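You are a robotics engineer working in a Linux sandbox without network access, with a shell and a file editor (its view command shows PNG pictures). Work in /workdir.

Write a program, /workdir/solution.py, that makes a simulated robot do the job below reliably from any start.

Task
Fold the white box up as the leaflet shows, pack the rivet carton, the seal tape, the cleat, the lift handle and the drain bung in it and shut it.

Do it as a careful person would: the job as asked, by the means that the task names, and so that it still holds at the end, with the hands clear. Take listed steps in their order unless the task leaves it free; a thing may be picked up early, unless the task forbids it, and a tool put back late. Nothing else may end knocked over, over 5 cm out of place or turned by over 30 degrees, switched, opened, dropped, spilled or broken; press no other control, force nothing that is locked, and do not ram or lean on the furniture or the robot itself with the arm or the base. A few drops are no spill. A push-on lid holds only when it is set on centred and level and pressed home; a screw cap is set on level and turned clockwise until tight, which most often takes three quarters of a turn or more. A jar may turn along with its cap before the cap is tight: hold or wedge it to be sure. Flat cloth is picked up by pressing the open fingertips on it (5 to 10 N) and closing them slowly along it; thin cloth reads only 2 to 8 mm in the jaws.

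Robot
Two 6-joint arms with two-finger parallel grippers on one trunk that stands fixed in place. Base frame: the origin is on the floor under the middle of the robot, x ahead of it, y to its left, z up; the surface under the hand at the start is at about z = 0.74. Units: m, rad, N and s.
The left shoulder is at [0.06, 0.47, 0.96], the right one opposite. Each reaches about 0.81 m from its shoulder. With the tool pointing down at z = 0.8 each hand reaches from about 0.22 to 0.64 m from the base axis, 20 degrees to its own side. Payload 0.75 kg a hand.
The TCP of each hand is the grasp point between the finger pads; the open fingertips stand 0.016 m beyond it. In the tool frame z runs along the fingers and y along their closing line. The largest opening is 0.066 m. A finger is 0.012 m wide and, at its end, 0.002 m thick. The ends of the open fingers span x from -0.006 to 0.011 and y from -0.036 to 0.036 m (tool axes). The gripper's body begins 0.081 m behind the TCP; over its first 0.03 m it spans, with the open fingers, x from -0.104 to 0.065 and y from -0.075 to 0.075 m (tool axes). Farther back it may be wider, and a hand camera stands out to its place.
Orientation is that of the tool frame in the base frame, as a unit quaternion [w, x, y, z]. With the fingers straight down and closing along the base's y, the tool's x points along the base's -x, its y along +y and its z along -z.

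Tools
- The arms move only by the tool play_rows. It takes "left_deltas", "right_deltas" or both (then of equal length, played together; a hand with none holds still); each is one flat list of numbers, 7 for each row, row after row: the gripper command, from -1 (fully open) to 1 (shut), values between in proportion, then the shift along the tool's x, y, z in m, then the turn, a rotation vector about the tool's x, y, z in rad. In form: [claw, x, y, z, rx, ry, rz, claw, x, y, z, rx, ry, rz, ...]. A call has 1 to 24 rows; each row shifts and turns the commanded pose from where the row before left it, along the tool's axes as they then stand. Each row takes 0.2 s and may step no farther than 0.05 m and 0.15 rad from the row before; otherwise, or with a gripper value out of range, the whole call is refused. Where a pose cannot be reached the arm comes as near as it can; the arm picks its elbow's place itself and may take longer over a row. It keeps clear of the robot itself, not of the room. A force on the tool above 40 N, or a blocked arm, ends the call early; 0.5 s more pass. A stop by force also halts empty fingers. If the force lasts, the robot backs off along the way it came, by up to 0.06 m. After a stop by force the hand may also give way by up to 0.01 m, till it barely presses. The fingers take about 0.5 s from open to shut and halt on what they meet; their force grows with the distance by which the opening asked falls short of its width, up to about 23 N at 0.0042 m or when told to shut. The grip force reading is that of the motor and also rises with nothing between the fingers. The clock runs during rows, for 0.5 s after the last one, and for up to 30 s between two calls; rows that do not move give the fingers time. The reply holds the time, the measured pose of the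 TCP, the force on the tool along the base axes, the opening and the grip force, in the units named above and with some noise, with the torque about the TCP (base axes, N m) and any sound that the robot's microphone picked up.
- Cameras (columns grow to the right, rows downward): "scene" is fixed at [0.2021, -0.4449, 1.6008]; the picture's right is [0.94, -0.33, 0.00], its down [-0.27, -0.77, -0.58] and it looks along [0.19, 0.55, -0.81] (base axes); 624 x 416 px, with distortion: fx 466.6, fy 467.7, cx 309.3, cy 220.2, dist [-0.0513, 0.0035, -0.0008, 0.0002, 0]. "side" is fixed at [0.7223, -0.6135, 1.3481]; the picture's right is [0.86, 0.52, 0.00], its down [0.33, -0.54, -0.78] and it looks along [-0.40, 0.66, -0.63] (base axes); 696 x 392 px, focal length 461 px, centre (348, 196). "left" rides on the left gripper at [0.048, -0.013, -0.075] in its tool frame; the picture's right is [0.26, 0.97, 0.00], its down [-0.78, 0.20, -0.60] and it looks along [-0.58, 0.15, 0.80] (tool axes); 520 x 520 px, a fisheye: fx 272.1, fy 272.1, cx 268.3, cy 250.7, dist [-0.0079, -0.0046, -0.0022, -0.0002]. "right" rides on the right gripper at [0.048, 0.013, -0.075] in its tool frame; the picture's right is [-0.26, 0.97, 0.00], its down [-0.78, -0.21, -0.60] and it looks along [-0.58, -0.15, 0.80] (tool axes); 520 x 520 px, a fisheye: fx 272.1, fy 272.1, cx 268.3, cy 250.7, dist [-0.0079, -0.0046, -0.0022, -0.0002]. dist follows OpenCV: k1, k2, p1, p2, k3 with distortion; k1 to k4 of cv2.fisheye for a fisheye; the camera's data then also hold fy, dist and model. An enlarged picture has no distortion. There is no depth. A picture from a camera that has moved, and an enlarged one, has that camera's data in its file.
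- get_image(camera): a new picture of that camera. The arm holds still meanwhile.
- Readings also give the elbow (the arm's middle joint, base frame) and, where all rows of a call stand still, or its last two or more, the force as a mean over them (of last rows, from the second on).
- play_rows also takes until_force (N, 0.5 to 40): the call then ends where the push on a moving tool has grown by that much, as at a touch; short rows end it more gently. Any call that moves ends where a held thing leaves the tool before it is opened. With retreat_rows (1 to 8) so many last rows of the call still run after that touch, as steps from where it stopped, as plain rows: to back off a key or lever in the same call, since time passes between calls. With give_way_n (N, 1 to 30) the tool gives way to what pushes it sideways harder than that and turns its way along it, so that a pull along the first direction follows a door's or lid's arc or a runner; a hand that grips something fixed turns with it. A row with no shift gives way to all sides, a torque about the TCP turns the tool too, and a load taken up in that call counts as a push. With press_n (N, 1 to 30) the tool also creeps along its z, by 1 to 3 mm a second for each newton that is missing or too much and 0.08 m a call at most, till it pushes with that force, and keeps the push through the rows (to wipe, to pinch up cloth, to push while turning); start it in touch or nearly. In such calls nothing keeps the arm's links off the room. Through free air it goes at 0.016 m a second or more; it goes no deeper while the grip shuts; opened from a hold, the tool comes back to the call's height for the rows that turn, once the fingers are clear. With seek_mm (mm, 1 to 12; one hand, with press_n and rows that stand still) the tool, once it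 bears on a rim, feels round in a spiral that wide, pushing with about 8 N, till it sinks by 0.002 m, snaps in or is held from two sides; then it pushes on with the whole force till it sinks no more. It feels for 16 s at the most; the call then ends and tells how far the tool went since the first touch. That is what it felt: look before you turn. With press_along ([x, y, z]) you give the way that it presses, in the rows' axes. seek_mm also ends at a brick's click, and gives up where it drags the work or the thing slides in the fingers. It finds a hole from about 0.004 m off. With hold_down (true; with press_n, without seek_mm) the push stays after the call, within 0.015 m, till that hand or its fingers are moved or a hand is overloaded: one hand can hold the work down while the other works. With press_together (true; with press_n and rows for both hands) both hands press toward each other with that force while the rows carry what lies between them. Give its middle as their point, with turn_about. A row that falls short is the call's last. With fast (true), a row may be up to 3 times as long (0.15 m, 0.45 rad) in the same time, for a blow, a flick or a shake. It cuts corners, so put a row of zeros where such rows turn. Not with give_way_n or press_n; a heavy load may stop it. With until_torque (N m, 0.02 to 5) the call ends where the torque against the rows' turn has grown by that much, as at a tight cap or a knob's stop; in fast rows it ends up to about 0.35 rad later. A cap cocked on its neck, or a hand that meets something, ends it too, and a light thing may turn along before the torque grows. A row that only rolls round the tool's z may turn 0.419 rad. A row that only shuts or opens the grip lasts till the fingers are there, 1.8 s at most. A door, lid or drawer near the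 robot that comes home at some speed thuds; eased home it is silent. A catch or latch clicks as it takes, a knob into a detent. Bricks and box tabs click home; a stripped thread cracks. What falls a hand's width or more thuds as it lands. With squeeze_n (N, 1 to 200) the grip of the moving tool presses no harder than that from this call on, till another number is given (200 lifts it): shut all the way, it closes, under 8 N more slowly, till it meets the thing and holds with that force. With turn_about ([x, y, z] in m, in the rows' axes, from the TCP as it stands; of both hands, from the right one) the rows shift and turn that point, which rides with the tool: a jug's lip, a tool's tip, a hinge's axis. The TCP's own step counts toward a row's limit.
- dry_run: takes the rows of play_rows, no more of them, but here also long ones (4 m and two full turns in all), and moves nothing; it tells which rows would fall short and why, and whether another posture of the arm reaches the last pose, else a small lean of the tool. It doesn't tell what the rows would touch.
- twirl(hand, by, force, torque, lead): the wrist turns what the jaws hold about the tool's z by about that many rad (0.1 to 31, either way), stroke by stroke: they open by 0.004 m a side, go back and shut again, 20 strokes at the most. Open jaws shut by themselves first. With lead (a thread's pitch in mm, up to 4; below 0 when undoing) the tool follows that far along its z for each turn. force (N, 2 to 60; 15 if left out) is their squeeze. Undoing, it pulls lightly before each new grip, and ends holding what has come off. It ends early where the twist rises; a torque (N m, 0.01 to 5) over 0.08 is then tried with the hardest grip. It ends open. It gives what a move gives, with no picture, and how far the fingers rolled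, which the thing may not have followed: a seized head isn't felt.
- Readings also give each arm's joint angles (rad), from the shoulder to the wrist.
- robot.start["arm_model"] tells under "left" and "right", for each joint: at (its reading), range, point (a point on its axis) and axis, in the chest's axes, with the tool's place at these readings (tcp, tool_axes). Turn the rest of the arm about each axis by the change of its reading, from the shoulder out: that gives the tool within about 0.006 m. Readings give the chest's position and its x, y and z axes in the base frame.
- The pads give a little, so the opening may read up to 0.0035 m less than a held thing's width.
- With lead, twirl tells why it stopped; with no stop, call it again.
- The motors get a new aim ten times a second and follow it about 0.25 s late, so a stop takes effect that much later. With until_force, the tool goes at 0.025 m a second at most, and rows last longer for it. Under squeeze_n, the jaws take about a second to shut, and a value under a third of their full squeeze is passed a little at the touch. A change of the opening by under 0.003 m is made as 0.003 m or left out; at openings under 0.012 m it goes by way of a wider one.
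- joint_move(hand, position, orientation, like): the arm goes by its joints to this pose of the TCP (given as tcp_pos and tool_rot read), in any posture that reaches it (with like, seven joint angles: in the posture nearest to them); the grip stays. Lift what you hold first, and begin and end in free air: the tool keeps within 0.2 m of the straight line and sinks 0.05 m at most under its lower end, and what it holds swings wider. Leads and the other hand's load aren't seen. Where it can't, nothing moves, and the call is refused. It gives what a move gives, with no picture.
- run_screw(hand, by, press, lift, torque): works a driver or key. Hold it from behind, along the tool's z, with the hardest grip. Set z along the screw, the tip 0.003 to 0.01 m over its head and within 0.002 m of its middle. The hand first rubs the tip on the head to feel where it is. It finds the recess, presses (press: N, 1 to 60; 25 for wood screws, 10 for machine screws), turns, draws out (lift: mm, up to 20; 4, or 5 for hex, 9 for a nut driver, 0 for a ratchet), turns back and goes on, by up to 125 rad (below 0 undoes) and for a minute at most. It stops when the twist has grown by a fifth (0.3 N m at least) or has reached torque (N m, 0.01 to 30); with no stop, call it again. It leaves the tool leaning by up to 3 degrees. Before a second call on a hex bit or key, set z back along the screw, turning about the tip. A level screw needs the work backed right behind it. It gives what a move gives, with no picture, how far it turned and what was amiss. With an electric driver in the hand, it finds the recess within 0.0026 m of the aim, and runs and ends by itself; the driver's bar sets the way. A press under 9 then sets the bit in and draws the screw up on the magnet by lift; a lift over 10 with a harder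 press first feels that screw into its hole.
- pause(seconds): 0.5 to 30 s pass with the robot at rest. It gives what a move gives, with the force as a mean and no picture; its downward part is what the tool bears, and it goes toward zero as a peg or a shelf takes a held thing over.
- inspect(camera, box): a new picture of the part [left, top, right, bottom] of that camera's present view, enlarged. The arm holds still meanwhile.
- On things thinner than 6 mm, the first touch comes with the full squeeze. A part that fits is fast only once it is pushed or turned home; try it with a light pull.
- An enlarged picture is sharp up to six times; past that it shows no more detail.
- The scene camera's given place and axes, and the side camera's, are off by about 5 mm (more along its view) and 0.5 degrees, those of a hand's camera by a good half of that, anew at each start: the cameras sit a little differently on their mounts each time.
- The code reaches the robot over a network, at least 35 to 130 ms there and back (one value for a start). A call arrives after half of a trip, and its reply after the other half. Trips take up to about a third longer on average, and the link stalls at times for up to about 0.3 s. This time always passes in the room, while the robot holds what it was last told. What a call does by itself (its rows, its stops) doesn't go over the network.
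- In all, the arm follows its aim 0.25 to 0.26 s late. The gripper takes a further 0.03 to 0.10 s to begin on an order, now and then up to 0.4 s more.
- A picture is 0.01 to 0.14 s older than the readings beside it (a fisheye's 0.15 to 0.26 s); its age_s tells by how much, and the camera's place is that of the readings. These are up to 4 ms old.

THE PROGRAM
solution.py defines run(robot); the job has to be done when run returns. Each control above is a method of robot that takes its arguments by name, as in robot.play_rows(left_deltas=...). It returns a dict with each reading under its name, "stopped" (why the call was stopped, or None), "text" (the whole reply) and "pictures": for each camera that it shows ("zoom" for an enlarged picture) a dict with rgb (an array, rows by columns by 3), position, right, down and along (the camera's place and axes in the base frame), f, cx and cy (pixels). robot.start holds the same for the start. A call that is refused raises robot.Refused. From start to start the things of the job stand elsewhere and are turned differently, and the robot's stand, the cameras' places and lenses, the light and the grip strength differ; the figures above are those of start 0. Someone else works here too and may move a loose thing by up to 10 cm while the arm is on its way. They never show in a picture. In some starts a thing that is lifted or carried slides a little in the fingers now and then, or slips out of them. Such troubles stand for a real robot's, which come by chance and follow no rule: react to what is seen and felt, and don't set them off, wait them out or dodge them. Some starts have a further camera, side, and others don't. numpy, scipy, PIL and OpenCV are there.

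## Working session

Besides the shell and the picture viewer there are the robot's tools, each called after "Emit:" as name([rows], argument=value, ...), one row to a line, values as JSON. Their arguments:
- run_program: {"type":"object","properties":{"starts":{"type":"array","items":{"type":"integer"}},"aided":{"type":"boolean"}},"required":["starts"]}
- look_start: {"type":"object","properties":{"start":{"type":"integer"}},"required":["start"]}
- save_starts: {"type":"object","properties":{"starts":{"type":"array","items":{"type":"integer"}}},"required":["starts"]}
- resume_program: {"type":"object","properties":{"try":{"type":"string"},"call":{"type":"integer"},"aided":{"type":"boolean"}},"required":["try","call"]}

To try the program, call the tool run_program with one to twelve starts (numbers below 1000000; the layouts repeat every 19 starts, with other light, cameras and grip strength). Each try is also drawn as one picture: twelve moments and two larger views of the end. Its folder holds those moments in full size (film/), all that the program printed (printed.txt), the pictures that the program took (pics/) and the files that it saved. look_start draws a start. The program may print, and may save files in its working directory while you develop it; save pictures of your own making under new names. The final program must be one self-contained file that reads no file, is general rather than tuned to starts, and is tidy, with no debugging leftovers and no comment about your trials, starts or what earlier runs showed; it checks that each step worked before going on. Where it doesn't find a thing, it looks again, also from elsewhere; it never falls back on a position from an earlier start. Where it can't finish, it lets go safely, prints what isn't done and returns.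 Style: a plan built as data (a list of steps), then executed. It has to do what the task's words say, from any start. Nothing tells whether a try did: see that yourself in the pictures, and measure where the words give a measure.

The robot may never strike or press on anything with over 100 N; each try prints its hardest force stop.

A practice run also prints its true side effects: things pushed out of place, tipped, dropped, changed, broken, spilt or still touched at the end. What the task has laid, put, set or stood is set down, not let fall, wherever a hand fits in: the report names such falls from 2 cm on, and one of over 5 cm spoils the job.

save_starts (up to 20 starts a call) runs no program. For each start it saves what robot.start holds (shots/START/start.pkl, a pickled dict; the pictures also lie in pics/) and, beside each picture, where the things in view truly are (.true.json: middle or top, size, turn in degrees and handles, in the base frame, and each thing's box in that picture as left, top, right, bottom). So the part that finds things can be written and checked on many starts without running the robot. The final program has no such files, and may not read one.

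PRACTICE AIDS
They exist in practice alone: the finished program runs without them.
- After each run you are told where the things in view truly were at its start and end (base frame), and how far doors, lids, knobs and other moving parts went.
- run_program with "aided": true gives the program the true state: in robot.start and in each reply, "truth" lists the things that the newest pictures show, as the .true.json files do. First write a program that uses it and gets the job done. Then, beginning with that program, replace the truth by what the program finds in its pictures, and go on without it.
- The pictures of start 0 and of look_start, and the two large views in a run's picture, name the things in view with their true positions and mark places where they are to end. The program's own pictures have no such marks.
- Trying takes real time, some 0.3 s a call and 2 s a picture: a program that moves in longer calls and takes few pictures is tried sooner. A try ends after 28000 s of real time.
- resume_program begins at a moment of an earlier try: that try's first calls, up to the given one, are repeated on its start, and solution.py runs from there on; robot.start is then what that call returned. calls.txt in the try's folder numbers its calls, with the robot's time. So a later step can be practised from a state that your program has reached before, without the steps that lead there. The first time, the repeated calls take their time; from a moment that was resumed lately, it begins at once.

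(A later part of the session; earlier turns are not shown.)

```bash
cd /workdir && cat dev/moves.py; cat dev/p.sh; cat dev/tips.py; cat dev/all.py; cat dev/tail.py
```

```text
# ---------------------------------------------------------------- the hands' moves, in the box's own axes
SIDES = {-1: "near", 1: "far"}
CARRY = 0.085


def lean(degrees, heading):
    """The fingers' direction: down, and leaning so far towards that heading (degrees)."""
    a, b = np.radians([degrees, heading])
    return np.array([np.sin(a) * np.cos(b), np.sin(a) * np.sin(b), -np.cos(a)])


def level(heading):
    return lean(90, heading)


def polar(radius, degrees):
    return radius * np.array([np.cos(np.radians(degrees)), np.sin(np.radians(degrees))])


def at(box, place, z, camera, gap, push=(0, 0, 0), finger=None):
    """A goal in the box's axes (mm); with finger, the place is that of the fingertip lying towards that heading."""
    turn, r = rz(box.yaw), aim(z, x=level(camera) if np.isscalar(camera) else camera)
    p = np.array(place, float)
    if finger is not None:
        p -= np.sign(r[:, 1] @ level(finger)) * gap / 2 * r[:, 1]
    return Goal([*box.t[:2, 3], TABLE] + turn @ p / 1000, turn @ r, gap / 1000, turn @ push)


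def resting(goal, force):
    """The goal raised so that the fingertips' lowest corner is at its height, pressing down."""
    drop = 0.0055 * abs(goal.r[2, 0]) + (goal.gap / 2 + 0.002) * abs(goal.r[2, 1])
    return goal.but(UP * drop, push=-UP * force)


def pin(box, u, v, tilt, heading, force=10, gap=50, camera=180):
    """Both fingertips press the board to the table."""
    return resting(at(box, (u, v, 3), lean(tilt, heading), heading + camera, gap), force)


def ear_pinch(box, s, u=105.2, v=-130.5, gap=36, force=5):
    """The jaws across the end of a flat front ear, the inner finger at u, in the slit beside it."""
    return at(box, (s * (u + gap / 2), v, 0 if force else 1), -UP, 90, gap, -force * UP)


def ear_roll(box, s, angles, force=5):
    """The pinched ear turns its side up. The inner finger leans on the table, which adds to the squeeze."""
    return [swung(box, SIDES[s], ear_pinch(box, s), a).but(gap=0.028, push=rz(box.yaw) @ [-0.4 * s, 0, -1] * force)
            for a in angles]


def side_wedge(box, s, angle, clear=0, inward=0, upward=0):
    """The outer finger, slanted, reaches under a side that is barely off the table and carries its edge to angle."""
    u, up = polar(49.5, angle) - polar(49.5, max(box[SIDES[s]], 0))[1] * np.array([0.32, 1])
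    return at(box, (s * (101.5 + u + clear), -62, up), lean(18, 90 + 90 * s), -90, 60, (-s * inward, 0, upward), 90 - 90 * s)


def side_push(box, s, angle, clear=0):
    """The outer finger of the open hand behind a side that stands at angle."""
    if angle < 85:
        out, up = polar(np.interp(angle, [20, 50, 85], [44, 42, 48]) + clear, angle) + [1.5, -12]
    else:
        out, up = polar(38 + 2 * s, angle) + polar(1.5 + clear, angle - 90)
    return at(box, (s * (101.5 + out), -10, max(1.5 + up, 5)), -UP, -90, 60, finger=90 - 90 * s)


def swung(box, name, goal, degrees):
    """The goal carried round a panel's crease."""
    _, points, axes = box.frames()
    pivot, turn = points[INDEX[name]], rotm(axes[INDEX[name]] * np.radians(degrees))
    return goal.but(p=pivot + turn @ (goal.p - pivot), r=turn @ goal.r)


def wall_lift(box, angle, out=0, higher=0):
    """The lower finger of the open hand under the front wall, which stands at angle."""
    v, up = polar(np.interp(angle, [25, 60], [68, 40]), angle) + polar(1.5, angle - 90)
    return at(box, (0, -76.5 - v - out, 1.5 + up + higher), lean(45, 90), 180, 64, finger=-90)


def wall_roll(box, angle, slack):
    """The far finger leads the inner wall over the top, through angle in all; the near one stays outside the wall."""
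    up, v = polar(6.9, min(angle, 90)) + polar(37, angle) + polar(1.5 + 2.5 * (angle < 60), angle - 90)
    tilt = np.interp(angle, [100, 160], [25, 17])
    gap = min(max(v + np.interp(angle, [90, 180], [slack, 8]), 30 * (angle < 90)) / np.cos(np.radians(tilt)), 65)
    push = -UP * np.interp(angle, [40, 90, 150], [0, 5, 8])
    return at(box, (0, -76.5 + v, 50.6 + up), lean(tilt, 90), 180, gap, push, finger=90)


def grip(box, name, u, v, heading, camera, gap=0, above=0):
    """The jaws across a panel's faces; place (mm) and the fingers' heading are those on the flat blank."""
    t = box.frames()[0][INDEX[name]]
    r = aim(level(heading), x=level(heading + 90 * camera))
    return Goal(t[:3, :3] @ [u, v, above] / 1000 + t[:3, 3], t[:3, :3] @ r, gap / 1000)


def ear_name(s, end):
    return SIDES[s] + (" back ear" if end > 0 else " front ear")


def ear_turn(box, s, end, angles):
    name = ear_name(s, end)
    return [grip(box.copy({SIDES[s]: 88, name: a}), name, 127 * s, 114 * end, 90 + 90 * s, -end) for a in angles]


def front_pins(box):
    """Ways for the right hand to hold the blank down by its flat front."""
    return [pin(box, -10, -100, 38, 80, 16), pin(box, -50, -165, 38, 85, 14), pin(box, 70, -165, 32, 80, 14, 0, 90)]


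def side_hands(box, s):
    """Where the hands go while a side is pushed over."""
    return {"left": [side_push(box, s, 19, 10), side_push(box, s, 150)], "right": front_pins(box)[0]}


def wall_pinch(box, tilt, aside, gap):
    """The jaws slantwise over the double wall, so that shutting them lifts the inner wall's foot."""
    z = rx(np.radians(tilt)) @ lean(aside, 0)
    return at(box, (-3, -70 + 0.3 * min(tilt, 0), 7 + 0.1 * aside + 0.2 * abs(tilt)), z, 180, gap)


def pitched(box, degrees):
    """The box tipped up on its front edge."""
    other, edge, turn = box.copy(), np.array([0, -0.078, 0]), rx(np.radians(degrees) - np.arcsin(box.t[2, 1]))
    other.t = box.t @ pose(edge - turn @ edge, turn)
    return other


def wall_grip(box, aside=28, gap=0):
    """The jaws across the double front wall."""
    return Goal(box.t[:3] @ [-0.01, -0.073, 0.02, 1], box.t[:3, :3] @ aim(lean(aside, 0), x=level(180)), gap / 1000)


def wing_turn(box, s, angles):
    name = SIDES[s] + " wing"
    return [grip(box.copy({name: a}), name, 125 * s, 230, -90 - s * np.interp(a, [30, 135], [5, 20]), s) for a in angles]


def flap_turn(box, poses):
    """The flap held by its faces while back wall, lid and flap go through these angles."""
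    return [grip(box.copy(dict(zip(("back", "lid", "flap"), p))), "flap", 0, 290, np.interp(sum(p), [60, 150], [-90, -65]), -1)
            for p in poses]


def lid_lift(box, angle, clear=0):
    """The fingers' edges behind the crease of the flap, the lid and the back wall standing at angle."""
    v, up = polar(192, angle)
    return at(box, (0, 84 + v + clear, up - 28), lean(22, -90), -90, 50)


def lid_push(box, angle, reach, force=0):
    """The fingertips on the lid, which is folded by angle, reach mm from its crease."""
    corner = 1.5 + 5.5 * abs(np.cos(np.radians(angle + 32)))
    up, v = polar(reach, -angle) + polar(corner, 90 - angle)
    return at(box, (0, 76.5 + v, 50.6 + up), lean(32, -90), -90, 50, -force * UP)


def from_front(box, v, z):
    """The shut fingertips, leaning towards the box's front."""
    return at(box, (0, v, z), lean(50, 90), 180, 0)


def flap_push(box, lid, flap, clear=0):
    """The fingertips on the outside of the flap."""
    up, v = polar(142.9, -lid) + polar(31, -lid - flap) + polar(2 + clear, 90 - lid - flap)
    return from_front(box, 76.5 + v, 50.6 + up)


def wing_pinch(box, s, steps, out=0):
    """One finger on the wing's edge, the other behind the lid; each step is the wing's angle and the jaws' skew."""
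    name, path = SIDES[s] + " wing", []
    for angle, skew in steps:
        along, across = polar(42, 180 - angle - skew)
        gap = across + 3 + (along + 7 * np.sign(skew)) * np.tan(np.radians(skew))
        path.append(grip(box.copy({name: 180 - skew}), name, (96.5 + along - out) * s, 225, 8 * s - 90, 1,
                         gap, gap / 2 - across - 1.5))
    return path


def side_grip(box, s, tilt=0):
    return at(box, (101.5 * s, -15, 24), lean(tilt, -90), -90, 0)


def floor_pin(box):
    return pin(box, 0, 36, 25, -90, 18, 28, 0)


def roll_path(box):
    """From well behind the leaning front wall till the inner wall hangs down inside.

    Where the inner wall is bent over already, it is the near finger that rights the front wall."""
    bent = max(box["top"] + box["inner"], 0)
    start, slack, short = (bent, 18, 12) if bent < 60 else (min(bent - 10, 90), 0, 0)
    upright = wall_roll(box, start, slack).but(push=(0, 0, 0))
    rising = [upright.but(p=swung(box, "front", upright, a).p) for a in np.linspace(min(box["front"], 60) - 112, -short, 5)]
    return ([rising[0].but(box.t[:3, :3] @ [0, -0.02, 0.028])] + rising
            + [wall_roll(box, a, slack) for a in np.linspace(start, 155, 11)])


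def ridge_press(box, u, tilt, force):
    return pin(box, u, -73.5, tilt, -90, force, 40, 0).but(UP * 0.05)


def backed(goal, distance, gap=None):
    """The goal drawn back along the fingers."""
    return goal.but(-distance * goal.r[:, 2], gap=goal.gap if gap is None else gap, push=(0, 0, 0))


def grasp(thing, t, turn, tilt, skew=0, short=0):
    """The open jaws round a thing that lies at t; they are turned on it, lean along their faces and stop short of its middle."""
    r = rz(np.radians(turn + skew)) @ ry(np.radians(tilt)) @ DOWN
    goal = Goal([thing.grip[0], 0, 0.003], r, min(thing.width(turn) + 0.018 + 0.0007 * abs(skew), OPEN))
    depth = min((thing.grip[1] - resting(goal, 0).p[2]) / -r[2, 2], 0.015 if thing.fell else 0.012)
    spot = [thing.grip[0], 0, thing.grip[1]] + depth * r[:, 2] + short * np.sign(tilt) * level(turn)
    return goal.but(p=t[:3, :3] @ spot + t[:3, 3], r=t[:3, :3] @ r)


def slots(box, thing, turn):
    """The two ways round in which a thing lies at its place in the box."""
    yaw = -np.radians(turn) * thing.round
    return [box.t @ pose([*thing.slot, BOARD], rz(yaw + s * np.pi / 2)) for s in (-1, 1)]


def in_tray(box, t, margin=0.0):
    return (np.abs((inv(box.t) @ t)[:2, 3]) - margin < [0.1, 0.073]).all()


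def lid_raise(box):
    """From behind the open lid till the back wall stands and the lid begins to fold."""
    if box["lid"] < 20:
        return ([lid_lift(box, box["back"], 15)] + [lid_lift(box, a) for a in np.linspace(box["back"], 90, 6)]
                + [lid_push(box, *a) for a in ((6, 100), (10, 60), (20, 58))])
    upright = lid_push(box, box["lid"], 60)
    return [upright.but(p=swung(box, "back", upright, a).p) for a in np.linspace(box["back"] - 115, 0, 7)]


def look_down(hand, p, tilt):
    """A place to look down on the table at p from."""
    z = lean(tilt, bearing(hand, p))
    return Goal([*p[:2], TABLE] - 0.15 * z, aim(z, x=level(bearing(hand, p) + 180)), OPEN)


def bearing(hand, p):
    """The heading (degrees) from a shoulder to a point."""
    return np.degrees(np.arctan2(*(p[:2] - shoulder(hand)[:2])[::-1]))


def pad(box, hand, u, v, tilt, skew):
    """A light pin that leans away from the hand's shoulder."""
    heading = bearing(hand, box.t @ [u / 1000, v / 1000, 0, 1]) - np.degrees(box.yaw) + skew
    return pin(box, u, v, tilt, heading, 6.5, 30)


def slot_reach(box, hand, thing):
    return {hand: at(box, (*thing.slot * 1000, 6), lean(25 * (hand == "right"), 90), 270, thing.grip[2] * 1000 + 20)}
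# p.sh DIR [from-call] : compact log
awk -v f=${2:-0} '{n=0; for(i=1;i<=NF&&!n;i++) if($i ~ /^[0-9]+$/) n=$i; if($1=="place"||$1=="plan") n=last; last=n; if(n>=f) print}' $(ls -d runs/$1* | head -1)/out.txt | sed -E 's/^ *//; s/ +/ /g; s/\[ /[/g; s/== snap/==/; s/\[.stopped in row ([0-9]+) \((l|r)[a-z]* hand\): the held thing left.*/LEFT \2\1/; s/ t=[0-9.]+$//; s/\(the readings.*//' | cut -c1-${W:-170}
import sys
exec(open('/workdir/dev/load.py').read())
j,L=load(sys.argv[1])
np.set_printoptions(precision=0,suppress=True)
for n in map(int,sys.argv[2:]):
    e=L.get(n); r=e.get('r',e)
    if 'left_tcp_pos' in r:
        j.rig.reply=r; print(n,*[f"{j.rig.tip(h)[:3,3]*1000} F{np.array(r[h+'_ft_force'])}" for h in HANDS])
def experiment(j):
    j.step = getattr(j, 'step', 0)
    while j.step < min(len(PLAN), UNTIL):
        what, step, args, creases = PLAN[j.step]
        for attempt in range(TRIES):
            j.attempt = attempt
            try:
                if attempt:
                    j.stand_back()
                    if j.box: j.find_box(creases)
                step(j, *args); break
            except Trouble as e:
                print('  TROUBLE', j.rig.robot.n, what, '-', str(e)[:100], [f.name for f in traceback.extract_tb(e.__traceback__) if hasattr(Job, f.name)])
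                if j.box: peek(0, 0, 0.25)
        else: return
        j.step += 1; snap(what)
UNTIL, TRIES = 99, 5
ATTEMPTS = 5


def carry_out(job, step, args, creases):
    """Do a step; after trouble stand back, see how the box lies and try again. Gives the last trouble, if it never worked."""
    trouble = None
    for attempt in range(ATTEMPTS):
        job.attempt = attempt
        try:
            if attempt:
                job.stand_back()
                if job.box:
                    job.find_box(creases)
            step(job, *args)
            return None
        except (Trouble, job.rig.robot.Refused, ValueError) as error:
            trouble = error
    return trouble


def run(robot):
    job = Job(robot)
    for k, (what, *how) in enumerate(PLAN):
        trouble = carry_out(job, *how)
        if trouble:
            with contextlib.suppress(Trouble, robot.Refused):
                job.stand_back()
            print(f"Could not {what}: {trouble}.")
            print("Not done:", "; ".join(entry[0] for entry in PLAN[k:]))
            return
        print("Done:", what + (f" (attempt {job.attempt + 1})" if job.attempt else ""))
```

```bash
cd /workdir && sed -n 276,395p dev/job.py
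```

```text
        rig.wait(2)
        show("over", "left"), peek()
        rig.move(speed=0.08, left=[side_push(self.box, s, a, 4) for a in (125, 105, 86)] + [side_push(self.box, s, 70, 10)])
        self.box[name] = 87
        self.lift("left", by=0.07)
        self.watch("left", loose={name: (10, 120), ear_name(s, -1): (-50, 10), ear_name(s, 1): (-50, 10)})
        require(self.box[name] > 80, "the side does not stay up")

    def fold_ear(self, s, end):
        rig, name = self.rig, ear_name(s, end)

        def hands(box):
            path = ear_turn(box, s, end, np.linspace(box[name], 155, 10))
            return rig.roomiest({"left": [path[0].but(gap=0.036)] + path, "right": goal} for goal in front_pins(box))

        if self.box[name] < 75:
            self.make_room(lambda box: [hands(box)])
            self.hold(hands(self.box)["right"])
            opened, *path = hands(self.box)["left"]
            self.go("left", opened, 0.035)
            self.take("left", path[0], 0.036)
            rig.move(speed=0.07, rest=12, left=path)
            rig.move(speed=0.07, left=ear_turn(self.box, s, end, (140, 120, 105, 90)))
            self.box[name] = 88
            self.let_go("left", 0.025, 0.07)
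            self.watch("left", loose={name: (-30, 120)})
        require(self.box[name] > 70, "the ear does not stay in")

    def raise_front(self):
        """Lift the box by a side, get a finger under the front wall, press the floor down and push the wall up."""
        rig = self.rig
        if self.box["front"] < 40:
            self.make_room(lambda box: [{"left": side_grip(box, 1), "right": wall_lift(box, 25, 64, -17)},
                                        {"left": floor_pin(box), "right": [wall_lift(box, a) for a in (25, 60, 100)]}])
            side = side_grip(self.box, 1)
            self.park("right")
            self.go("left", backed(side, 0.05, 0.034))
            self.take("left", side, 0.034)
            self.go("right", wall_lift(self.box, 25, 64, -17))
            rig.move(left=side.but(UP * 0.06))
            rig.move(right=[wall_lift(self.box, 25, 30, -17), wall_lift(self.box, 25)])
            rig.move(left=side.but(UP * 0.02))
            self.let_go("left", 0.03, 0.05)
            self.press(left=floor_pin(self.box))
            self.box = self.box.copy({"front": 16, "top": 8, "inner": 6})
            self.watch("left", shift=0.03, loose={"front": (0, 40)})
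            require(self.box["front"] > 8, "the finger is not under the front wall")
            rig.move(speed=0.06, rest=18, right=[wall_lift(self.box, a) for a in range(30, 101, 10)])
            rig.move(right=[wall_lift(self.box, a) for a in range(90, 20, -15)] + [wall_lift(self.box, 25, 50, 15)])
            self.box = self.box.copy({"front": 52, "top": 0, "inner": 0})
            self.lift("left", by=0.08)
            self.watch("left", loose={"front": (0, 90)})
        require(self.box["front"] > 38, "the front wall does not stay up")

    def roll_front(self):
        """Lead the inner wall over the top and pinch the double wall shut."""
        rig = self.rig
        if self.box["front"] < 80:
            self.make_room(lambda box: [{"left": floor_pin(box), "right": roll_path(box)[:1] + roll_path(box)[1::5]},
                                        {"right": [wall_pinch(box, 5, 15, 30), wall_pinch(box, -12, 35, 36)]}])
            self.press(left=floor_pin(self.box))
            self.go("right", roll_path(self.box)[0])
            self.watch("left")
            rig.move(speed=0.05, right=roll_path(self.box))
            self.box = self.box.copy({"front": 52, "top": 56, "inner": 36})
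            rig.move(right=rig.goal["right"].but(push=(0, 0, 0)))
            rig.settle("right", 0.002, (0, 0, 1), 2)
            show("rolled", "right"), peek(0, -60, 0.13)
            self.lift("left", by=0.1)
            self.park("left")
            rig.move(right=wall_pinch(self.box, 5, 15, 32).but(0.005 * UP))
            self.pinch_front()
        require(self.box["front"] > 80, "the front wall sprang back")
        self.box = self.box.copy(ROLLED)

    def pinch_front(self):
        """Shut the jaws on the double wall and ease off while bearing down, so that the tabs find their slots."""
        rig = self.rig
        rig.move(right=wall_pinch(self.box, -12, 35, 34))
        rig.settle("right", 0.003, tries=2)
        show("tilted", "right"), peek(0, -60, 0.13)
        rig.move(rest=5, right=wall_pinch(self.box, -12, 35, 0))
        show("shut", "right"), peek(0, -60, 0.13)
        require(rig.gap("right") < 0.016, "the double wall did not shut")
        rocking = [wall_pinch(self.box, tilt, 35, 0).but(push=-8 * UP) for tilt in (-3, -1, -1, -3, -5, -7, -8, -7, -5)]
        rig.move(rest=2, right=rocking[-1])
        for squeeze in (12, 8, 5, 3):
            rig.move(rest=6, squeeze=squeeze, right=rocking[-1])
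            if rig.reply["right_gripper_force"] > squeeze + 4:
                rig.move(rest=3, squeeze=squeeze, right=rocking)
                print("    rocked", squeeze, rig.reply["right_gripper_force"])
        self.box = self.box.copy(ROLLED)
        self.let_go("right", 0.04, 0.09)
        self.watch("right", shift=0.02, loose={"front": (30, 95)})

    def lock_front(self):
        """Press the wall's top till both tabs have clicked, and then press it level."""
        def press_ridge(u, force):
            self.park("right")
            self.press(**self.rig.roomiest({"left": ridge_press(self.box, u, tilt, force)} for tilt in (4, 12, 20)))
            show("ridge", "left"), peek(0, -60, 0.13)

        self.roll_front()
        for press in ((0, 9), (-55, 14), (50, 14), (0, 24)):
            if self.rig.clicks < 2:
                press_ridge(*press)
        if self.rig.clicks < 2:
            self.go_alone("right", wall_pinch(self.box, -12, 35, 34).but(0.07 * UP))
            self.pinch_front()
            press_ridge(0, 14)
        require(self.rig.clicks >= 2, "the tabs did not click")
        press_ridge(0, 19)
        self.box.lock()
        self.park("left")

    def stand_lid(self):
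        """Tip the tray so that the flap comes off the table, and lift the lid by it till the back wall's crease gives."""
        rig = self.rig

        def paths(box):
```

```bash
cd /workdir && W=170 bash dev/p.sh 098_start258 630 | head -70; cat dev/body.py | sed -n 1,127p
```

```text
630 take | l [-172.6 -205.6 0.9] e[-1.1 0.9 -2.1] F[-1.5 2.5 2.5] g38.4
631 shut | l [-172.7 -205.6 0.4] e[-1.3 0.9 -2.6] F[-0.7 4.4 2.3] g18.6
seen 637 439/721 off[-2 0]-0 fbe=85(90) inner=88(93) nbe=86(90)
639 drop | l [-22.4 23.6 4. ] e[-1.4 1.6 -2. ] F[1.1 0.2 2.8] g18.6
== 640 pack the drain bung
place -25 > 6 [365. 201. 9.] ['9 right joints@0', '6 right joints@1']
seen 648 482/725 off[-3 -6]-0 inner=88(93) nbe=86(90)
seen 654 374/724 back~37 off[-1 -1]-0 inner=88(93)
657 lid 60 | l [2.1 2.5 96.3] e[2.1 3.1 -0.8] F[-1.5 4.5 2.5] g50.2 | r [1.2 -79.1 47.6] e[1.2 0.9 7.6] F[-6.5 -6.8 2.4] g0.0
pic 658 off[-2 0]1 lid=59
662 ready 60 | l [2.3 0.5 96.5] e[2.3 1.1 -0.6] F[-1.5 3.2 2.2] g50.2 | r [2.8 -80.5 119.8] e[2.8 -0.8 7.5] F[1.8 1.5 -0.2] g0.0
pic 663 off[-2 0]1 back=90
664 tuck | l [2.3 0.4 96.5] e[2.3 1. -0.6] F[-1.5 4. 1.8] g50.2 | r [4.8 -63.6 101.7] e[4.8 -2.6 8.5] F[-6.8 -8.1 2.1] g0.0
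pic 665 off[-2 0]1 flap=84
666 entry | l [1.6 -6.3 81.7] e[1.6 0.8 -2.2] F[-1.4 2.1 1.2] g50.2 | r [5.9 -64.6 80.9] e[5.9 -1.6 11.9] F[-0.2 -1.1 2.4] g0.0
pic 667 off[-2 0]1 back=87 lid=75
668 over 73.3 | l [4.6 -9.2 78.7] e[4.6 1.6 6.1] F[-6.8 15.9 20.5] g49.8 | r [9.5 -65.8 75.4] e[9.5 -4.8 15.4] F[-8.6 -12.3 7.7] g0.0
pic 669 off[1 0]1 flap=80 lid=78
670 over 73.2 | l [7. -10. 79.2] e[7. 0.8 6.6] F[-3.8 10.6 17.2] g49.8 | r [12.5 -65.6 75.5] e[12.5 -10.6 11.5] F[-11.9 -17.3 7. ] g0.0
pic 671 off[3 0]1
672 over 73.0 | l [9.8 -9.2 79.3] e[9.8 1.6 6.7] F[-3.9 12.4 16.8] g50.2 | r [16.4 -63.9 75.9] e[16.4 -13.9 10.9] F[-12.6 -21.1 7.9] g0.0
pic 673 off[5 1]2
674 over 72.4 | l [11.2 -8.2 79.9] e[11.2 2.6 7.3] F[-2.2 12.8 17.1] g50.2 | r [23.5 -61.6 78.1] e[23.5 -16.6 12.1] F[-8.9 -16.8 6.2] g0.0
pic 675 off[7 2]3 flap=82
TROUBLE 675 shut the lid - the flap does not clear the wall ['shut_box', 'shut_lid']
pic 676 off[7 2]3
seen 688 309/657 back~48 lid~48 flap~62 off[-3 -5]0 back=49 flap=66 lid=44
place 0 > 6 [345. 227. 6.] ['10 right joints@0', '6 right joints@1']
seen 700 77/315 off[-2 -1]-0 back=10(51) inner=88(93) lid=49
TROUBLE 700 shut the lid - the box is not seen where it should be ['shut_box', 'shut_lid', 'make_room', 'drag', 'watch']
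pic 701 off[2 -1]1
seen 712 444/1049 back~20 lid~36 flap~79 off[-1 -2]-0 fbe=85(90) flap=66(79) lid=49(36)
seen 719 117/540 back~26 off[-1 -56]1 flap=136(79) inner=88(93) lid=-0(36)
TROUBLE 719 shut the lid - the box is not seen where it should be ['shut_box', 'shut_lid', 'watch']
pic 720 off[5 -56]2
seen 733 404/1341 back~20 lid~4 flap~9 off[-1 -3]-0 flap=73(9) inner=88(93) lid=9(4)
seen 740 203/629 back~18 off[-1 -2]-0 flap=73(10) fw=94(99) inner=88(93) lid=9(5)
!! call 744 ['stopped in row 11 (left hand): the force on the tool passed its limit at 44 N 
TROUBLE 744 shut the lid - stopped in row 11 (left hand): the force on the tool passed its limit at 44 N 
pic 745 off[26 -33]5 back=65 lid=62
seen 757 610/1256 back~20 lid~10 flap~84 off[-1 -3]0 fbe=85(90) flap=73(84) inner=88(93) lid=21(10)
seen 764 316/605 back~19 off[-2 -3]0 flap=73(81) inner=88(93) lid=21(12)
767 lid 51 | l [18.9 13.6 104.4] e[18.9 14.2 7.3] F[-5.2 21.9 19.3] g50.2 | r [46.5 -123.3 43. ] e[46.5 -43.3 3. ] F[-4.5 -11.9 3.8] g0.0
pic 768 off[18 -45]3 lid=61
TROUBLE 768 shut the lid - the wings did not go in ['shut_box', 'shut_lid']
pic 769 off[18 -45]3 back=66
== 769 end


# ---------------------------------------------------------------- room for the arms
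DECK_FRONT, DECK_BOTTOM, DECK_TOP = 0.18, 0.77, 0.833


def along_edges(corners, pairs, step):
    return np.vstack([np.linspace(corners[i], corners[k], 2 + int(np.linalg.norm(corners[i] - corners[k]) / step))
                      for i, k in pairs])


def frustum(a, b):
    """Points on the edges between two level rectangles, each x, x, y, y, z in mm."""
    corners = np.array([(r[i], r[k], r[4]) for r in (a, b) for i, k in ((0, 2), (1, 2), (1, 3), (0, 3))]) / 1000
    pairs = [(k + n, (k + 1) % 4 + n) for k in range(4) for n in (0, 4)] + [(k, k + 4) for k in range(4)]
    return np.unique(along_edges(corners, pairs, 0.022), axis=0)


FINGER = np.vstack([frustum((-3, 9, 0, 2.5, 16), (-24, 22, 2, 26, -45)),
                    frustum((-26, 26, 0, 27, -55), (-26, 26, 0, 27, -76))])
HOUSING = np.vstack([frustum((-22, 22, -75, 75, -81), (-22, 22, -75, 75, -101)),
                     frustum((-104, -45, -22, 22, -96), (-122, -45, -22, 22, -150)),
                     frustum((42, 66, -23, -3, -72), (42, 66, -23, -3, -93))])


def body(hand, q, gap):
    """Balls (x, y, z, radius) that outline an arm and its hand, the fingers first."""
    t, joints, _ = chain(hand, q)
    finger = FINGER + [0, gap / 2, 0]
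    points = np.vstack([finger, finger * [1, -1, 1], HOUSING * [1, SIDE[hand], 1]]) @ t[:3, :3].T + t[:3, 3]
    links = along_edges([joints[0], joints[2], joints[3], t[:3, 3] - 0.125 * t[:3, 2]], [(0, 1), (1, 2), (2, 3)], 0.035)
    return np.vstack([np.c_[points, np.zeros(len(points))], np.c_[links, np.full(len(links), 0.036)]])


def apart(a, b):
    return (cdist(a[:, :3], b[:, :3]) - a[:, 3:] - b[:, 3]).min()


def off_deck(balls):
    d = np.column_stack([balls[:, 0] - DECK_FRONT, np.maximum(DECK_BOTTOM - balls[:, 2], balls[:, 2] - DECK_TOP)])
    return (np.linalg.norm(np.maximum(d, 0), axis=1) + np.minimum(d.max(1), 0) - balls[:, 3]).min()


def joint_room(q):
    """How far (scaled to m) the joints are from their ends, from a stretched elbow and from a straight wrist."""
    return 0.06 * min((q - LIMITS[:, 0]).min() - 0.08, (LIMITS[:, 1] - q).min() - 0.08, q[2] - 0.55, q[4] - 0.2)


def box_balls(box, step=0.03):
    """Points along the panels' rims and over the floor."""
    ts = box.frames()[0]
    flat = [along_edges(np.c_[poly, np.zeros(len(poly))], [(k - 1, k) for k in range(len(poly))], step) for poly in OUTLINES]
    flat[0] = table_grid((0, 0), 0.1, 0.2 / round(0.2 / step), 0).reshape(-1, 3) * [1, 0.75, 0]
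    points = np.vstack([p @ t[:3, :3].T + t[:3, 3] for p, t in zip(flat, ts)])
    return np.c_[points, np.zeros(len(points))]


class Ground:
    """How high things stand on the table, cell by cell."""
    CENTRE, HALF, CELL = np.array([0.45, 0.05]), 0.7, 0.005

    def __init__(self):
        self.fixed = np.zeros(self.grid.shape[:2], np.float32)
        self.height, self.free = self.fixed, self.fixed + 1

    @property
    def grid(self):
        return table_grid(self.CENTRE, self.HALF, self.CELL, TABLE)

    def under(self, thing, margin):
        return (np.abs((self.grid - thing.t[:3, 3]) @ thing.t[:3, :3]) < thing.size / 2 + margin).all(-1)

    def survey(self, overhead, box, things):
        """Note what else stands on the table. What is wide counts as rising away from the robot, like a leaflet's stand."""
        grid = self.grid
        flat = ((grid - box.t[:3, 3]) @ box.t[:3, :2]).reshape(-1, 2)
        blank = np.any([in_polygon(flat, poly) for poly in OUTLINES], 0).reshape(grid.shape[:2])
        free = (overhead.share("wood", grid, 1.0) > 0.45) | ndimage.binary_dilation(blank, iterations=4)
        x, y = grid[0, :, 0], grid[:, 0, 1]
        off_table = np.cumsum((y > box.t[1, 3]) & (free[:, (x > 0.26) & (x < 0.44)].mean(1) < 0.6)) > 0
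        free |= ndimage.binary_dilation(off_table, iterations=3)[:, None] | (x < 0.25)
        for thing in things:
            free |= self.under(thing, 0.01)
        wide = ndimage.binary_opening(~free, np.ones((13, 13)))
        self.fixed = np.where(wide, np.minimum(1.4 * self.CELL * np.cumsum(wide, 1), 0.27),
                              0.038 * ndimage.binary_opening(~free & ~wide, np.ones((3, 3)))).astype(np.float32)
        self.mark(things)

    def mark(self, things):
        height = np.max([self.fixed] + [np.float32(thing.size[2]) * self.under(thing, 0) for thing in things], 0)
        outside, nearest = ndimage.distance_transform_edt(height == 0, return_indices=True)
        self.free = np.float32(self.CELL * np.where(height == 0, outside - 0.5, 0.5 - ndimage.distance_transform_edt(height)))
        self.height = height[tuple(nearest)]

    def room(self, balls):
        cells = (balls[:, :2] - self.CENTRE + self.HALF) / self.CELL
        beside, above = sample(self.free, cells, 1.0), balls[:, 2] - TABLE - sample(self.height, cells)
        return (np.maximum(beside, 0.6 * above) - balls[:, 3]).min()


TOUCHING = {"arm": -0.014, "deck": -0.010, "table": -0.002}


def rooms(ground, arms):
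    """The spare room (m) of each kind for arms given as joints and opening."""
    balls = {h: body(h, *arms[h]) for h in arms}
    out = {"the other arm": apart(*balls.values()) - 0.016} if len(arms) > 1 else {}
    for h, b in balls.items():
        out.update({h + " joints": joint_room(arms[h][0]), h + " deck": off_deck(b) - 0.012,
                    h + " table": b[2 * len(FINGER):, 2].min() - TABLE + 0.0, h + " things": ground.room(b) - 0.003})
    return out


def tray_room(box, tool, gap, balls):
    """The spare room between an arm (its tool's pose and its balls) and the tray into which it reaches."""
    t, rest = inv(box.t) @ tool, balls[2 * len(FINGER):]
    tips, roots = (np.array([(x, s * (gap * 500 + y), z) for x in xs for s in (-1, 1)]) / 1000 @ t[:3, :3].T + t[:3, 3]
                   for xs, y, z in (((-3, 9), 2.5, 16), ((-24, 22), 26, -45)))
    p = np.vstack([tips, tips + (roots - tips) * (0.052 - tips[:, 2:]) / (roots - tips)[:, 2:]])
    return min(0.1 - np.abs(p[:, 0]).max(), 0.07 - np.abs(p[:, 1] - 0.002).max(),
               off_block(rest, box.t, [0, 0, 0], [0.107, 0.082, 0.056]),
               off_block(rest, box.frames()[0][INDEX["lid"]], [0, 0.195, 0], [0.1, 0.1, 0.045]))


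def off_block(balls, t, middle, half):
    beyond = np.abs((balls[:, :3] - t[:3, 3]) @ t[:3, :3] - middle) - half
    return (np.linalg.norm(np.maximum(beyond, 0), axis=1) + np.minimum(beyond.max(1), 0) - balls[:, 3]).min()
```

```bash
cd /workdir && cat dev/load.py; cat > /tmp/a.py <<'E'
exec(open('/workdir/dev/load.py').read())
j,L=load('098_start258')
np.set_printoptions(precision=3,suppress=True,linewidth=200)
print(LIMITS)
for n in range(640,676):
    e=L.get(n)
    if e is None: continue
    r=e.get('r',e)
    if 'left_tcp_pos' in r:
        j.rig.reply=r
        print(n,e.get('name',''), np.round(j.rig.tip('right')[:3,3]*1000), j.rig.joints('right'), r['right_ft_force'], r['text'][:0], str(r.get('stopped'))[:40])
print(L[657].keys())
E
python3 /tmp/a.py
```

```text
exec(open('/workdir/dev/off.py').read())
import zlib,glob
def unplain(o):
    if isinstance(o, dict):
        d = {k: unplain(v) for k, v in o.items()}
        if '__cls' in d:
            x = object.__new__(globals()[d.pop('__cls')]); x.__dict__.update(d); return x
        return d
    if isinstance(o, (list, tuple)): return type(o)(unplain(v) for v in o)
    return o
def load(run,n=None):
    d=sorted(glob.glob(f'/workdir/runs/{run}*'))[0]
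    n=n or max(int(f.split('_')[-1][:-4]) for f in glob.glob(d+'/snap_*'))
    return unplain(pickle.loads(zlib.decompress(open(f'{d}/snap_{n}.pkl','rb').read()))[1]),{e['n']:e for e in pickle.load(open(d+'/log.pkl','rb'))}
[[-3.05   3.05 ]
 [-1.81   1.22 ]
 [ 0.035  2.95 ]
 [-3.05   3.05 ]
 [-1.83   2.199]
 [-3.05   3.05 ]]
640  [ 270. -412. 1015.] [ 0.233 -0.494  2.141  0.032  1.455  0.206] [3.4, 1.3, 1.8]  None
641  [ 270. -412. 1015.] [ 0.233 -0.494  2.141  0.032  1.455  0.206] [2.5, 0.8, 0.9]  None
642  [ 270. -412. 1015.] [ 0.233 -0.494  2.141  0.032  1.455  0.206] [3.4, 1.1, 1.3]  None
643  [ 270. -412. 1015.] [ 0.233 -0.494  2.141  0.032  1.455  0.206] [2.6, 0.8, 1.2]  None
644  [ 270. -412. 1015.] [ 0.233 -0.494  2.141  0.032  1.455  0.206] [2.0, 1.0, 0.9]  None
645  [ 270. -412. 1015.] [ 0.233 -0.494  2.141  0.032  1.455  0.206] [3.2, 2.2, 1.6]  None
649  [376. 114. 873.] [0.874 0.841 1.102 0.988 0.804 0.08 ] [-4.7, -6.2, 0.8]  None
650  [376. 114. 873.] [0.874 0.841 1.102 0.988 0.804 0.08 ] [-5.6, -5.3, 1.1]  None
655  [376. 126. 789.] [ 0.891  1.022  1.049  1.11   0.718 -0.071] [-4.6, -6.6, 2.1]  None
656  [377. 126. 788.] [ 0.89   1.023  1.049  1.11   0.714 -0.073] [-4.3, -7.0, 2.4]  None
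657  [378. 125. 788.] [ 0.888  1.024  1.047  1.108  0.714 -0.073] [-5.2, -7.8, 2.4]  None
659  [381.  98. 856.] [ 0.85   0.834  1.177  1.047  0.787 -0.007] [2.0, 1.5, -2.4]  None
660  [374. 125. 860.] [0.891 0.887 1.06  0.997 0.782 0.083] [-4.4, -5.9, 1.2]  None
661  [376. 126. 860.] [0.889 0.897 1.042 0.991 0.791 0.088] [-5.7, -6.6, 1.0]  None
662  [380. 124. 860.] [0.881 0.899 1.038 0.99  0.795 0.088] [1.5, 1.8, -0.2]  None
664  [379. 141. 842.] [0.904 0.978 0.942 0.965 0.781 0.136] [-5.3, -9.2, 2.1]  None
666  [380. 140. 821.] [0.901 1.014 0.949 1.009 0.758 0.07 ] [0.0, -1.1, 2.4]  None
668  [384. 140. 815.] [0.895 1.032 0.933 1.017 0.761 0.063] [-6.3, -13.6, 7.7]  None
670  [387. 141. 815.] [0.893 1.045 0.9   0.983 0.776 0.102] [-8.7, -19.1, 7.0]  None
672  [391. 143. 816.] [0.893 1.06  0.866 0.959 0.782 0.134] [-8.7, -23.0, 7.9]  None
674  [397. 146. 818.] [0.891 1.076 0.828 0.947 0.777 0.161] [-5.8, -18.1, 6.2]  None
dict_keys(['kind', 'n', 'hands', 'r', 'aims', 'slide', 'trim', 'goal'])
```

```bash
cd /workdir; cat > /tmp/a.py <<'E'
exec(open('/workdir/dev/load.py').read())
j,L=load('098_start258')
np.set_printoptions(precision=1,suppress=True,linewidth=200)
for n in range(626,676):
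    e=L.get(n)
    if e is None: continue
    r=e.get('r',e)
    if 'left_tcp_pos' in r and 'trim' in e:
        j.rig.reply=r
        g=e['goal']['right']
        gp=g['p'] if isinstance(g,dict) else (g.p if hasattr(g,'p') else g)
        print(n,e['hands'], j.rig.tip('right')[:3,3]*1000, 'goal',np.array(gp).ravel()[:3]*1000,'trim',np.array(e['trim']['right'])*1000,'slide',np.array(e['slide']['right']))
E
python3 /tmp/a.py
```

```text
626 ['left'] [ 270.2 -411.8 1015.2] goal [ 270. -400. 1030.] trim [ -0.9  -6.9 -14.1] slide [-1. -1.  1.  1.  1.  1.]
628 ['left'] [ 270.2 -411.8 1015.2] goal [ 270. -400. 1030.] trim [ -0.9  -6.9 -14.1] slide [-1. -1.  1.  1.  1.  1.]
629 ['left'] [ 270.2 -411.8 1015.2] goal [ 270. -400. 1030.] trim [ -0.9  -6.9 -14.1] slide [-1. -1.  1.  1.  1.  1.]
630 ['left'] [ 270.2 -411.8 1015.2] goal [ 270. -400. 1030.] trim [ -0.9  -6.9 -14.1] slide [-1. -1.  1.  1.  1.  1.]
631 ['left'] [ 270.2 -411.8 1015.2] goal [ 270. -400. 1030.] trim [ -0.9  -6.9 -14.1] slide [-1. -1.  1.  1.  1.  1.]
632 ['left'] [ 270.2 -411.8 1015.2] goal [ 270. -400. 1030.] trim [ -0.9  -6.9 -14.1] slide [-1. -1.  1.  1.  1.  1.]
633 ['left'] [ 270.2 -411.8 1015.2] goal [ 270. -400. 1030.] trim [ -0.9  -6.9 -14.1] slide [-1. -1.  1.  1.  1.  1.]
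634 ['left'] [ 270.2 -411.8 1015.2] goal [ 270. -400. 1030.] trim [ -0.9  -6.9 -14.1] slide [-1. -1.  1.  1.  1.  1.]
638 ['left'] [ 270.2 -411.8 1015.2] goal [ 270. -400. 1030.] trim [ -0.9  -6.9 -14.1] slide [-1. -1.  1.  1.  1.  1.]
639 ['left'] [ 270.2 -411.8 1015.2] goal [ 270. -400. 1030.] trim [ -0.9  -6.9 -14.1] slide [-1. -1.  1.  1.  1.  1.]
640 ['left'] [ 270.2 -411.8 1015.2] goal [ 270. -400. 1030.] trim [ -0.9  -6.9 -14.1] slide [-1. -1.  1.  1.  1.  1.]
641 ['left'] [ 270.2 -411.8 1015.2] goal [ 270. -400. 1030.] trim [ -0.9  -6.9 -14.1] slide [-1. -1.  1.  1.  1.  1.]
642 ['left'] [ 270.2 -411.8 1015.2] goal [ 270. -400. 1030.] trim [ -0.9  -6.9 -14.1] slide [-1. -1.  1.  1.  1.  1.]
643 ['left'] [ 270.2 -411.8 1015.2] goal [ 270. -400. 1030.] trim [ -0.9  -6.9 -14.1] slide [-1. -1.  1.  1.  1.  1.]
644 ['left'] [ 270.2 -411.8 1015.2] goal [ 270. -400. 1030.] trim [ -0.9  -6.9 -14.1] slide [-1. -1.  1.  1.  1.  1.]
645 ['left'] [ 270.2 -411.8 1015.2] goal [ 270. -400. 1030.] trim [ -0.9  -6.9 -14.1] slide [-1. -1.  1.  1.  1.  1.]
649 ['right'] [376.3 113.5 872.7] goal [ 270. -400. 1030.] trim [ -0.9  -6.9 -14.1] slide [ 1.  1. -1.  1. -1.  1.]
650 ['left'] [376.3 113.5 872.7] goal [381.6 110.2 860. ] trim [  1.2  -8.2 -19.2] slide [ 1.  1. -1.  1. -1.  1.]
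655 ['right'] [375.6 126.  788.6] goal [381.6 110.2 860. ] trim [  1.2  -8.2 -19.2] slide [ 1.   1.  -1.  -1.  -0.8  1. ]
656 ['left'] [377.  125.7 787.7] goal [377.3 124.2 780. ] trim [  1.2  -8.2 -19.2] slide [ 1.   1.  -1.  -1.  -0.8  1. ]
657 ['left'] [378.4 125.3 787.6] goal [377.3 124.2 780. ] trim [  1.2  -8.2 -19.2] slide [ 1.   1.  -1.  -1.  -0.8  1. ]
659 ['right'] [380.6  98.2 856.1] goal [377.3 124.2 780. ] trim [  1.2  -8.2 -19.2] slide [-1.  -1.   0.5 -1.   1.   1. ]
660 ['right'] [374.3 125.4 860.2] goal [381.8  99.6 855. ] trim [  1.2  -8.2 -19.2] slide [ 1.  1. -1. -1.  1.  1.]
661 ['right'] [375.6 126.4 859.5] goal [377.3 124.5 852.3] trim [  3.3  -8.8 -20. ] slide [-0.2  1.  -1.  -1.   1.   0.9]
662 ['right'] [380.2 124.2 859.8] goal [377.3 124.5 852.3] trim [  4.5 -10.2 -20. ] slide [-1.   0.6 -0.2 -0.6  1.  -0.3]
664 ['right'] [379.2 141.2 841.7] goal [377.3 124.5 852.3] trim [  4.5 -10.2 -20. ] slide [ 1.  1. -1. -1. -1.  1.]
666 ['left', 'right'] [380.4 140.4 820.9] goal [374.  142.9 833.2] trim [  4.5 -10.2 -20. ] slide [ 0.1  1.   0.4  1.  -1.  -1. ]
668 ['left', 'right'] [384.2 139.9 815.4] goal [374.3 140.9 809. ] trim [  4.5 -10.2 -20. ] slide [ 1.  1. -1.  1. -1. -1.]
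670 ['left', 'right'] [387.1 140.5 815.5] goal [374.  142.9 800. ] trim [  4.5 -10.2 -20. ] slide [ 1.  1. -1. -1.  1.  1.]
672 ['left', 'right'] [390.6 142.9 815.9] goal [372.9 148.8 804. ] trim [  4.5 -10.2 -20. ] slide [ 1.  1. -1. -1.  1.  1.]
674 ['left', 'right'] [397.2 146.5 818.1] goal [372.  153.7 805. ] trim [  4.5 -10.2 -20. ] slide [ 1.  1. -1. -1.  1.  1.]
```

```bash
cd /workdir && cat > /tmp/a.py <<'E'
exec(open('/workdir/dev/off.py').read())
import glob
np.set_printoptions(precision=0,suppress=True,linewidth=200)
for d in sorted(glob.glob('runs/09[48]_*')):
    try: L=pickle.load(open(d+'/log.pkl','rb'))
    except Exception as e: print(d,e); continue
    T={h:np.array([e['trim'][h] for e in L if 'trim' in e])*1000 for h in ('left','right')}
    stops=[(e['n'],''.join(h[0] for h in e['hands']),str(e['r']['stopped'])[:14]+str(e['r']['stopped'])[-40:-20]) for e in L if 'r' in e and e['r'].get('stopped')]
    print(d[5:],*[f"{h[0]} {T[h].min(0)} {T[h].max(0)}" for h in T], [(s[0],s[1]) for s in stops])
E
python3 /tmp/a.py; bash dev/f.sh base fk ik 2>/dev/null | head -50; grep -n "def \|^class" dev/vision.py
```

```text
094_start229 l [-2. -1.  0.] [3. 3. 6.] r [-6. -4. -9.] [6. 4. 6.] [(328, 'l'), (356, 'l')]
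094_start230 l [-1. -3. -2.] [6. 3. 3.] r [-7. -5. -6.] [ 4.  6. 10.] [(340, 'l'), (341, 'l'), (391, 'l')]
094_start231 l [-1. -2. -0.] [4. 2. 4.] r [ -7.  -6. -20.] [7. 3. 6.] [(319, 'l'), (368, 'l')]
094_start234 l [-1. -2.  0.] [3. 2. 4.] r [ -7.  -7. -16.] [7. 2. 8.] [(338, 'l'), (388, 'l')]
094_start236 l [-0. -3. -0.] [3. 3. 7.] r [ -7. -11. -14.] [7. 1. 6.] [(80, 'l'), (343, 'l'), (391, 'l')]
094_start238 l [-1. -5. -0.] [4. 1. 7.] r [-5. -4. -8.] [7. 5. 6.] [(344, 'l')]
094_start241 l [-2. -3. -0.] [3. 2. 6.] r [ -5.  -6. -20.] [7. 4. 7.] [(333, 'l'), (385, 'l')]
094_start242 l [-0. -4. -1.] [3. 2. 4.] r [-4. -3. -9.] [6. 2. 4.] [(354, 'l'), (404, 'l')]
094_start243 l [-1. -2. -1.] [4. 1. 5.] r [ -1.  -7. -12.] [7. 1. 3.] [(376, 'l')]
094_start244 l [-1. -2. -0.] [3. 4. 5.] r [ -5.  -6. -19.] [7. 5. 4.] [(348, 'l'), (398, 'l')]
098_start247 l [-0. -3. -4.] [6. 9. 6.] r [-11.  -5. -20.] [6. 4. 6.] [(70, 'l'), (324, 'l'), (374, 'l'), (446, 'l')]
098_start251 l [-1. -4. -1.] [4. 3. 4.] r [ -9.  -4. -20.] [5. 1. 8.] [(329, 'l'), (379, 'l')]
098_start252 l [-2. -1. -1.] [3. 3. 6.] r [ -2.  -9. -10.] [5. 4. 5.] [(385, 'l')]
098_start254 l [-2. -2. -0.] [3. 4. 5.] r [ -4.  -3. -12.] [3. 3. 7.] [(372, 'l'), (401, 'l')]
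098_start256 l [-2. -5. -0.] [4. 5. 5.] r [ -3.  -6. -16.] [8. 4. 5.] [(457, 'l'), (585, 'l'), (723, 'l')]
098_start258 l [-1. -5. -4.] [4. 3. 7.] r [-24. -17. -22.] [15. 16.  4.] [(94, 'l'), (129, 'l'), (405, 'l'), (454, 'l'), (744, 'l')]
098_start259 l [-1. -3. -6.] [ 5. 11.  4.] r [ 0. -6. -2.] [11.  2.  8.] [(118, 'l'), (410, 'l')]
098_start261 l [-0. -4.  0.] [5. 3. 5.] r [ -7. -11. -20.] [12.  0.  3.] [(66, 'l'), (313, 'l'), (360, 'l')]
098_start264 l [-1. -2.  0.] [4. 2. 5.] r [ -4.  -4. -13.] [6. 3. 6.] [(333, 'l'), (381, 'l')]
098_start265 l [-4. -5.  0.] [4. 1. 7.] r [ -3. -10. -13.] [9. 4. 7.] [(362, 'l'), (412, 'l')]
def fk(hand, q):
    return chain(hand, q)[0]
def ik(hand, t):
    """Joint angles (elbow up, wrist bent forward) for a tool pose; stretched out when it is too far."""
    s = -SIDE[hand]
    w = t[:3, 3] - HAND * t[:3, 2] - shoulder(hand)
    head, d, a = np.arctan2(w[1], w[0]), np.linalg.norm(w), np.linalg.norm(UPPER)
    d = min(d, a + FORE - 1e-4)
    skew = np.arctan2(UPPER[0], UPPER[2])
    q2 = np.arctan2(np.hypot(w[0], w[1]), w[2]) - np.arccos((a * a + d * d - FORE ** 2) / (2 * a * d)) - skew
    q3 = np.pi - np.arccos((a * a + FORE ** 2 - d * d) / (2 * a * FORE)) + skew
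    m = (rz(head) @ ry(q2 + q3)).T @ t[:3, :3]
    return np.array([s * head, q2, q3, s * np.arctan2(m[1, 2], m[0, 2]), np.arccos(np.clip(m[2, 2], -1, 1)),
                     s * np.arctan2(m[2, 1], -m[2, 0])])
8:def box_panels():
10:    def both(half):
24:        def at(points):
43:def cut_edges(step=0.004):
59:def carried_by():
71:def in_polygon(p, poly):
79:class Box:
82:    def __init__(self, x, y, yaw):
86:    def copy(self, angles=()):
93:    def put(self, x, y, yaw):
98:    def lock(self):
104:    def lid_angles(self):
108:    def yaw(self):
111:    def __getitem__(self, name):
114:    def __setitem__(self, name, degrees):
117:    def frames(self):
129:    def seen_edges(self, eye, pick=slice(None)):
143:class View(Camera):
146:    def __init__(self, pic, name, q=None):
159:    def to_rim(self):
168:    def to_line(self):
174:    def bare(self):
179:    def pixels(self, p, length):
183:    def stray(self, p, slack):
187:    def support(self, p, n, slack):
194:    def rims(self, box, pick=slice(None)):
205:    def facing(self, p, normal):
211:    def evidence(self, box, pick):
220:def nudged(t, x):
224:def difference(a, b):
228:def refine(box, views, reaches, place, creases, slack):
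267:def seek_place(box, views, shift, turn, pick=slice(None)):
280:def seek_crease(box, views, name, low, high):
284:    def score(angle):
290:def seek_lid(box, views):
296:    def tried(angles):
299:    def score(angles):
310:def table_grid(centre, half, cell, z):
316:def find_blank(views, centre, half, yaws, cell=0.005):
343:def sight_blank(view, box):
354:def finger_outline():
364:def find_mount(views, nominal):
369:    def pixels(x, points):
373:    def outline(x):
378:    def contrast(x):
395:class Calibration:
400:    def __init__(self, start):
405:    def footing(self, hand):
410:    def tool(self, hand, q):
413:    def joints(self, hand, tool):
416:    def camera(self, name, q, given):
421:    def add(self, views, box):
436:        def misfit(y):
448:def locate(box, views, shift, loose):
```

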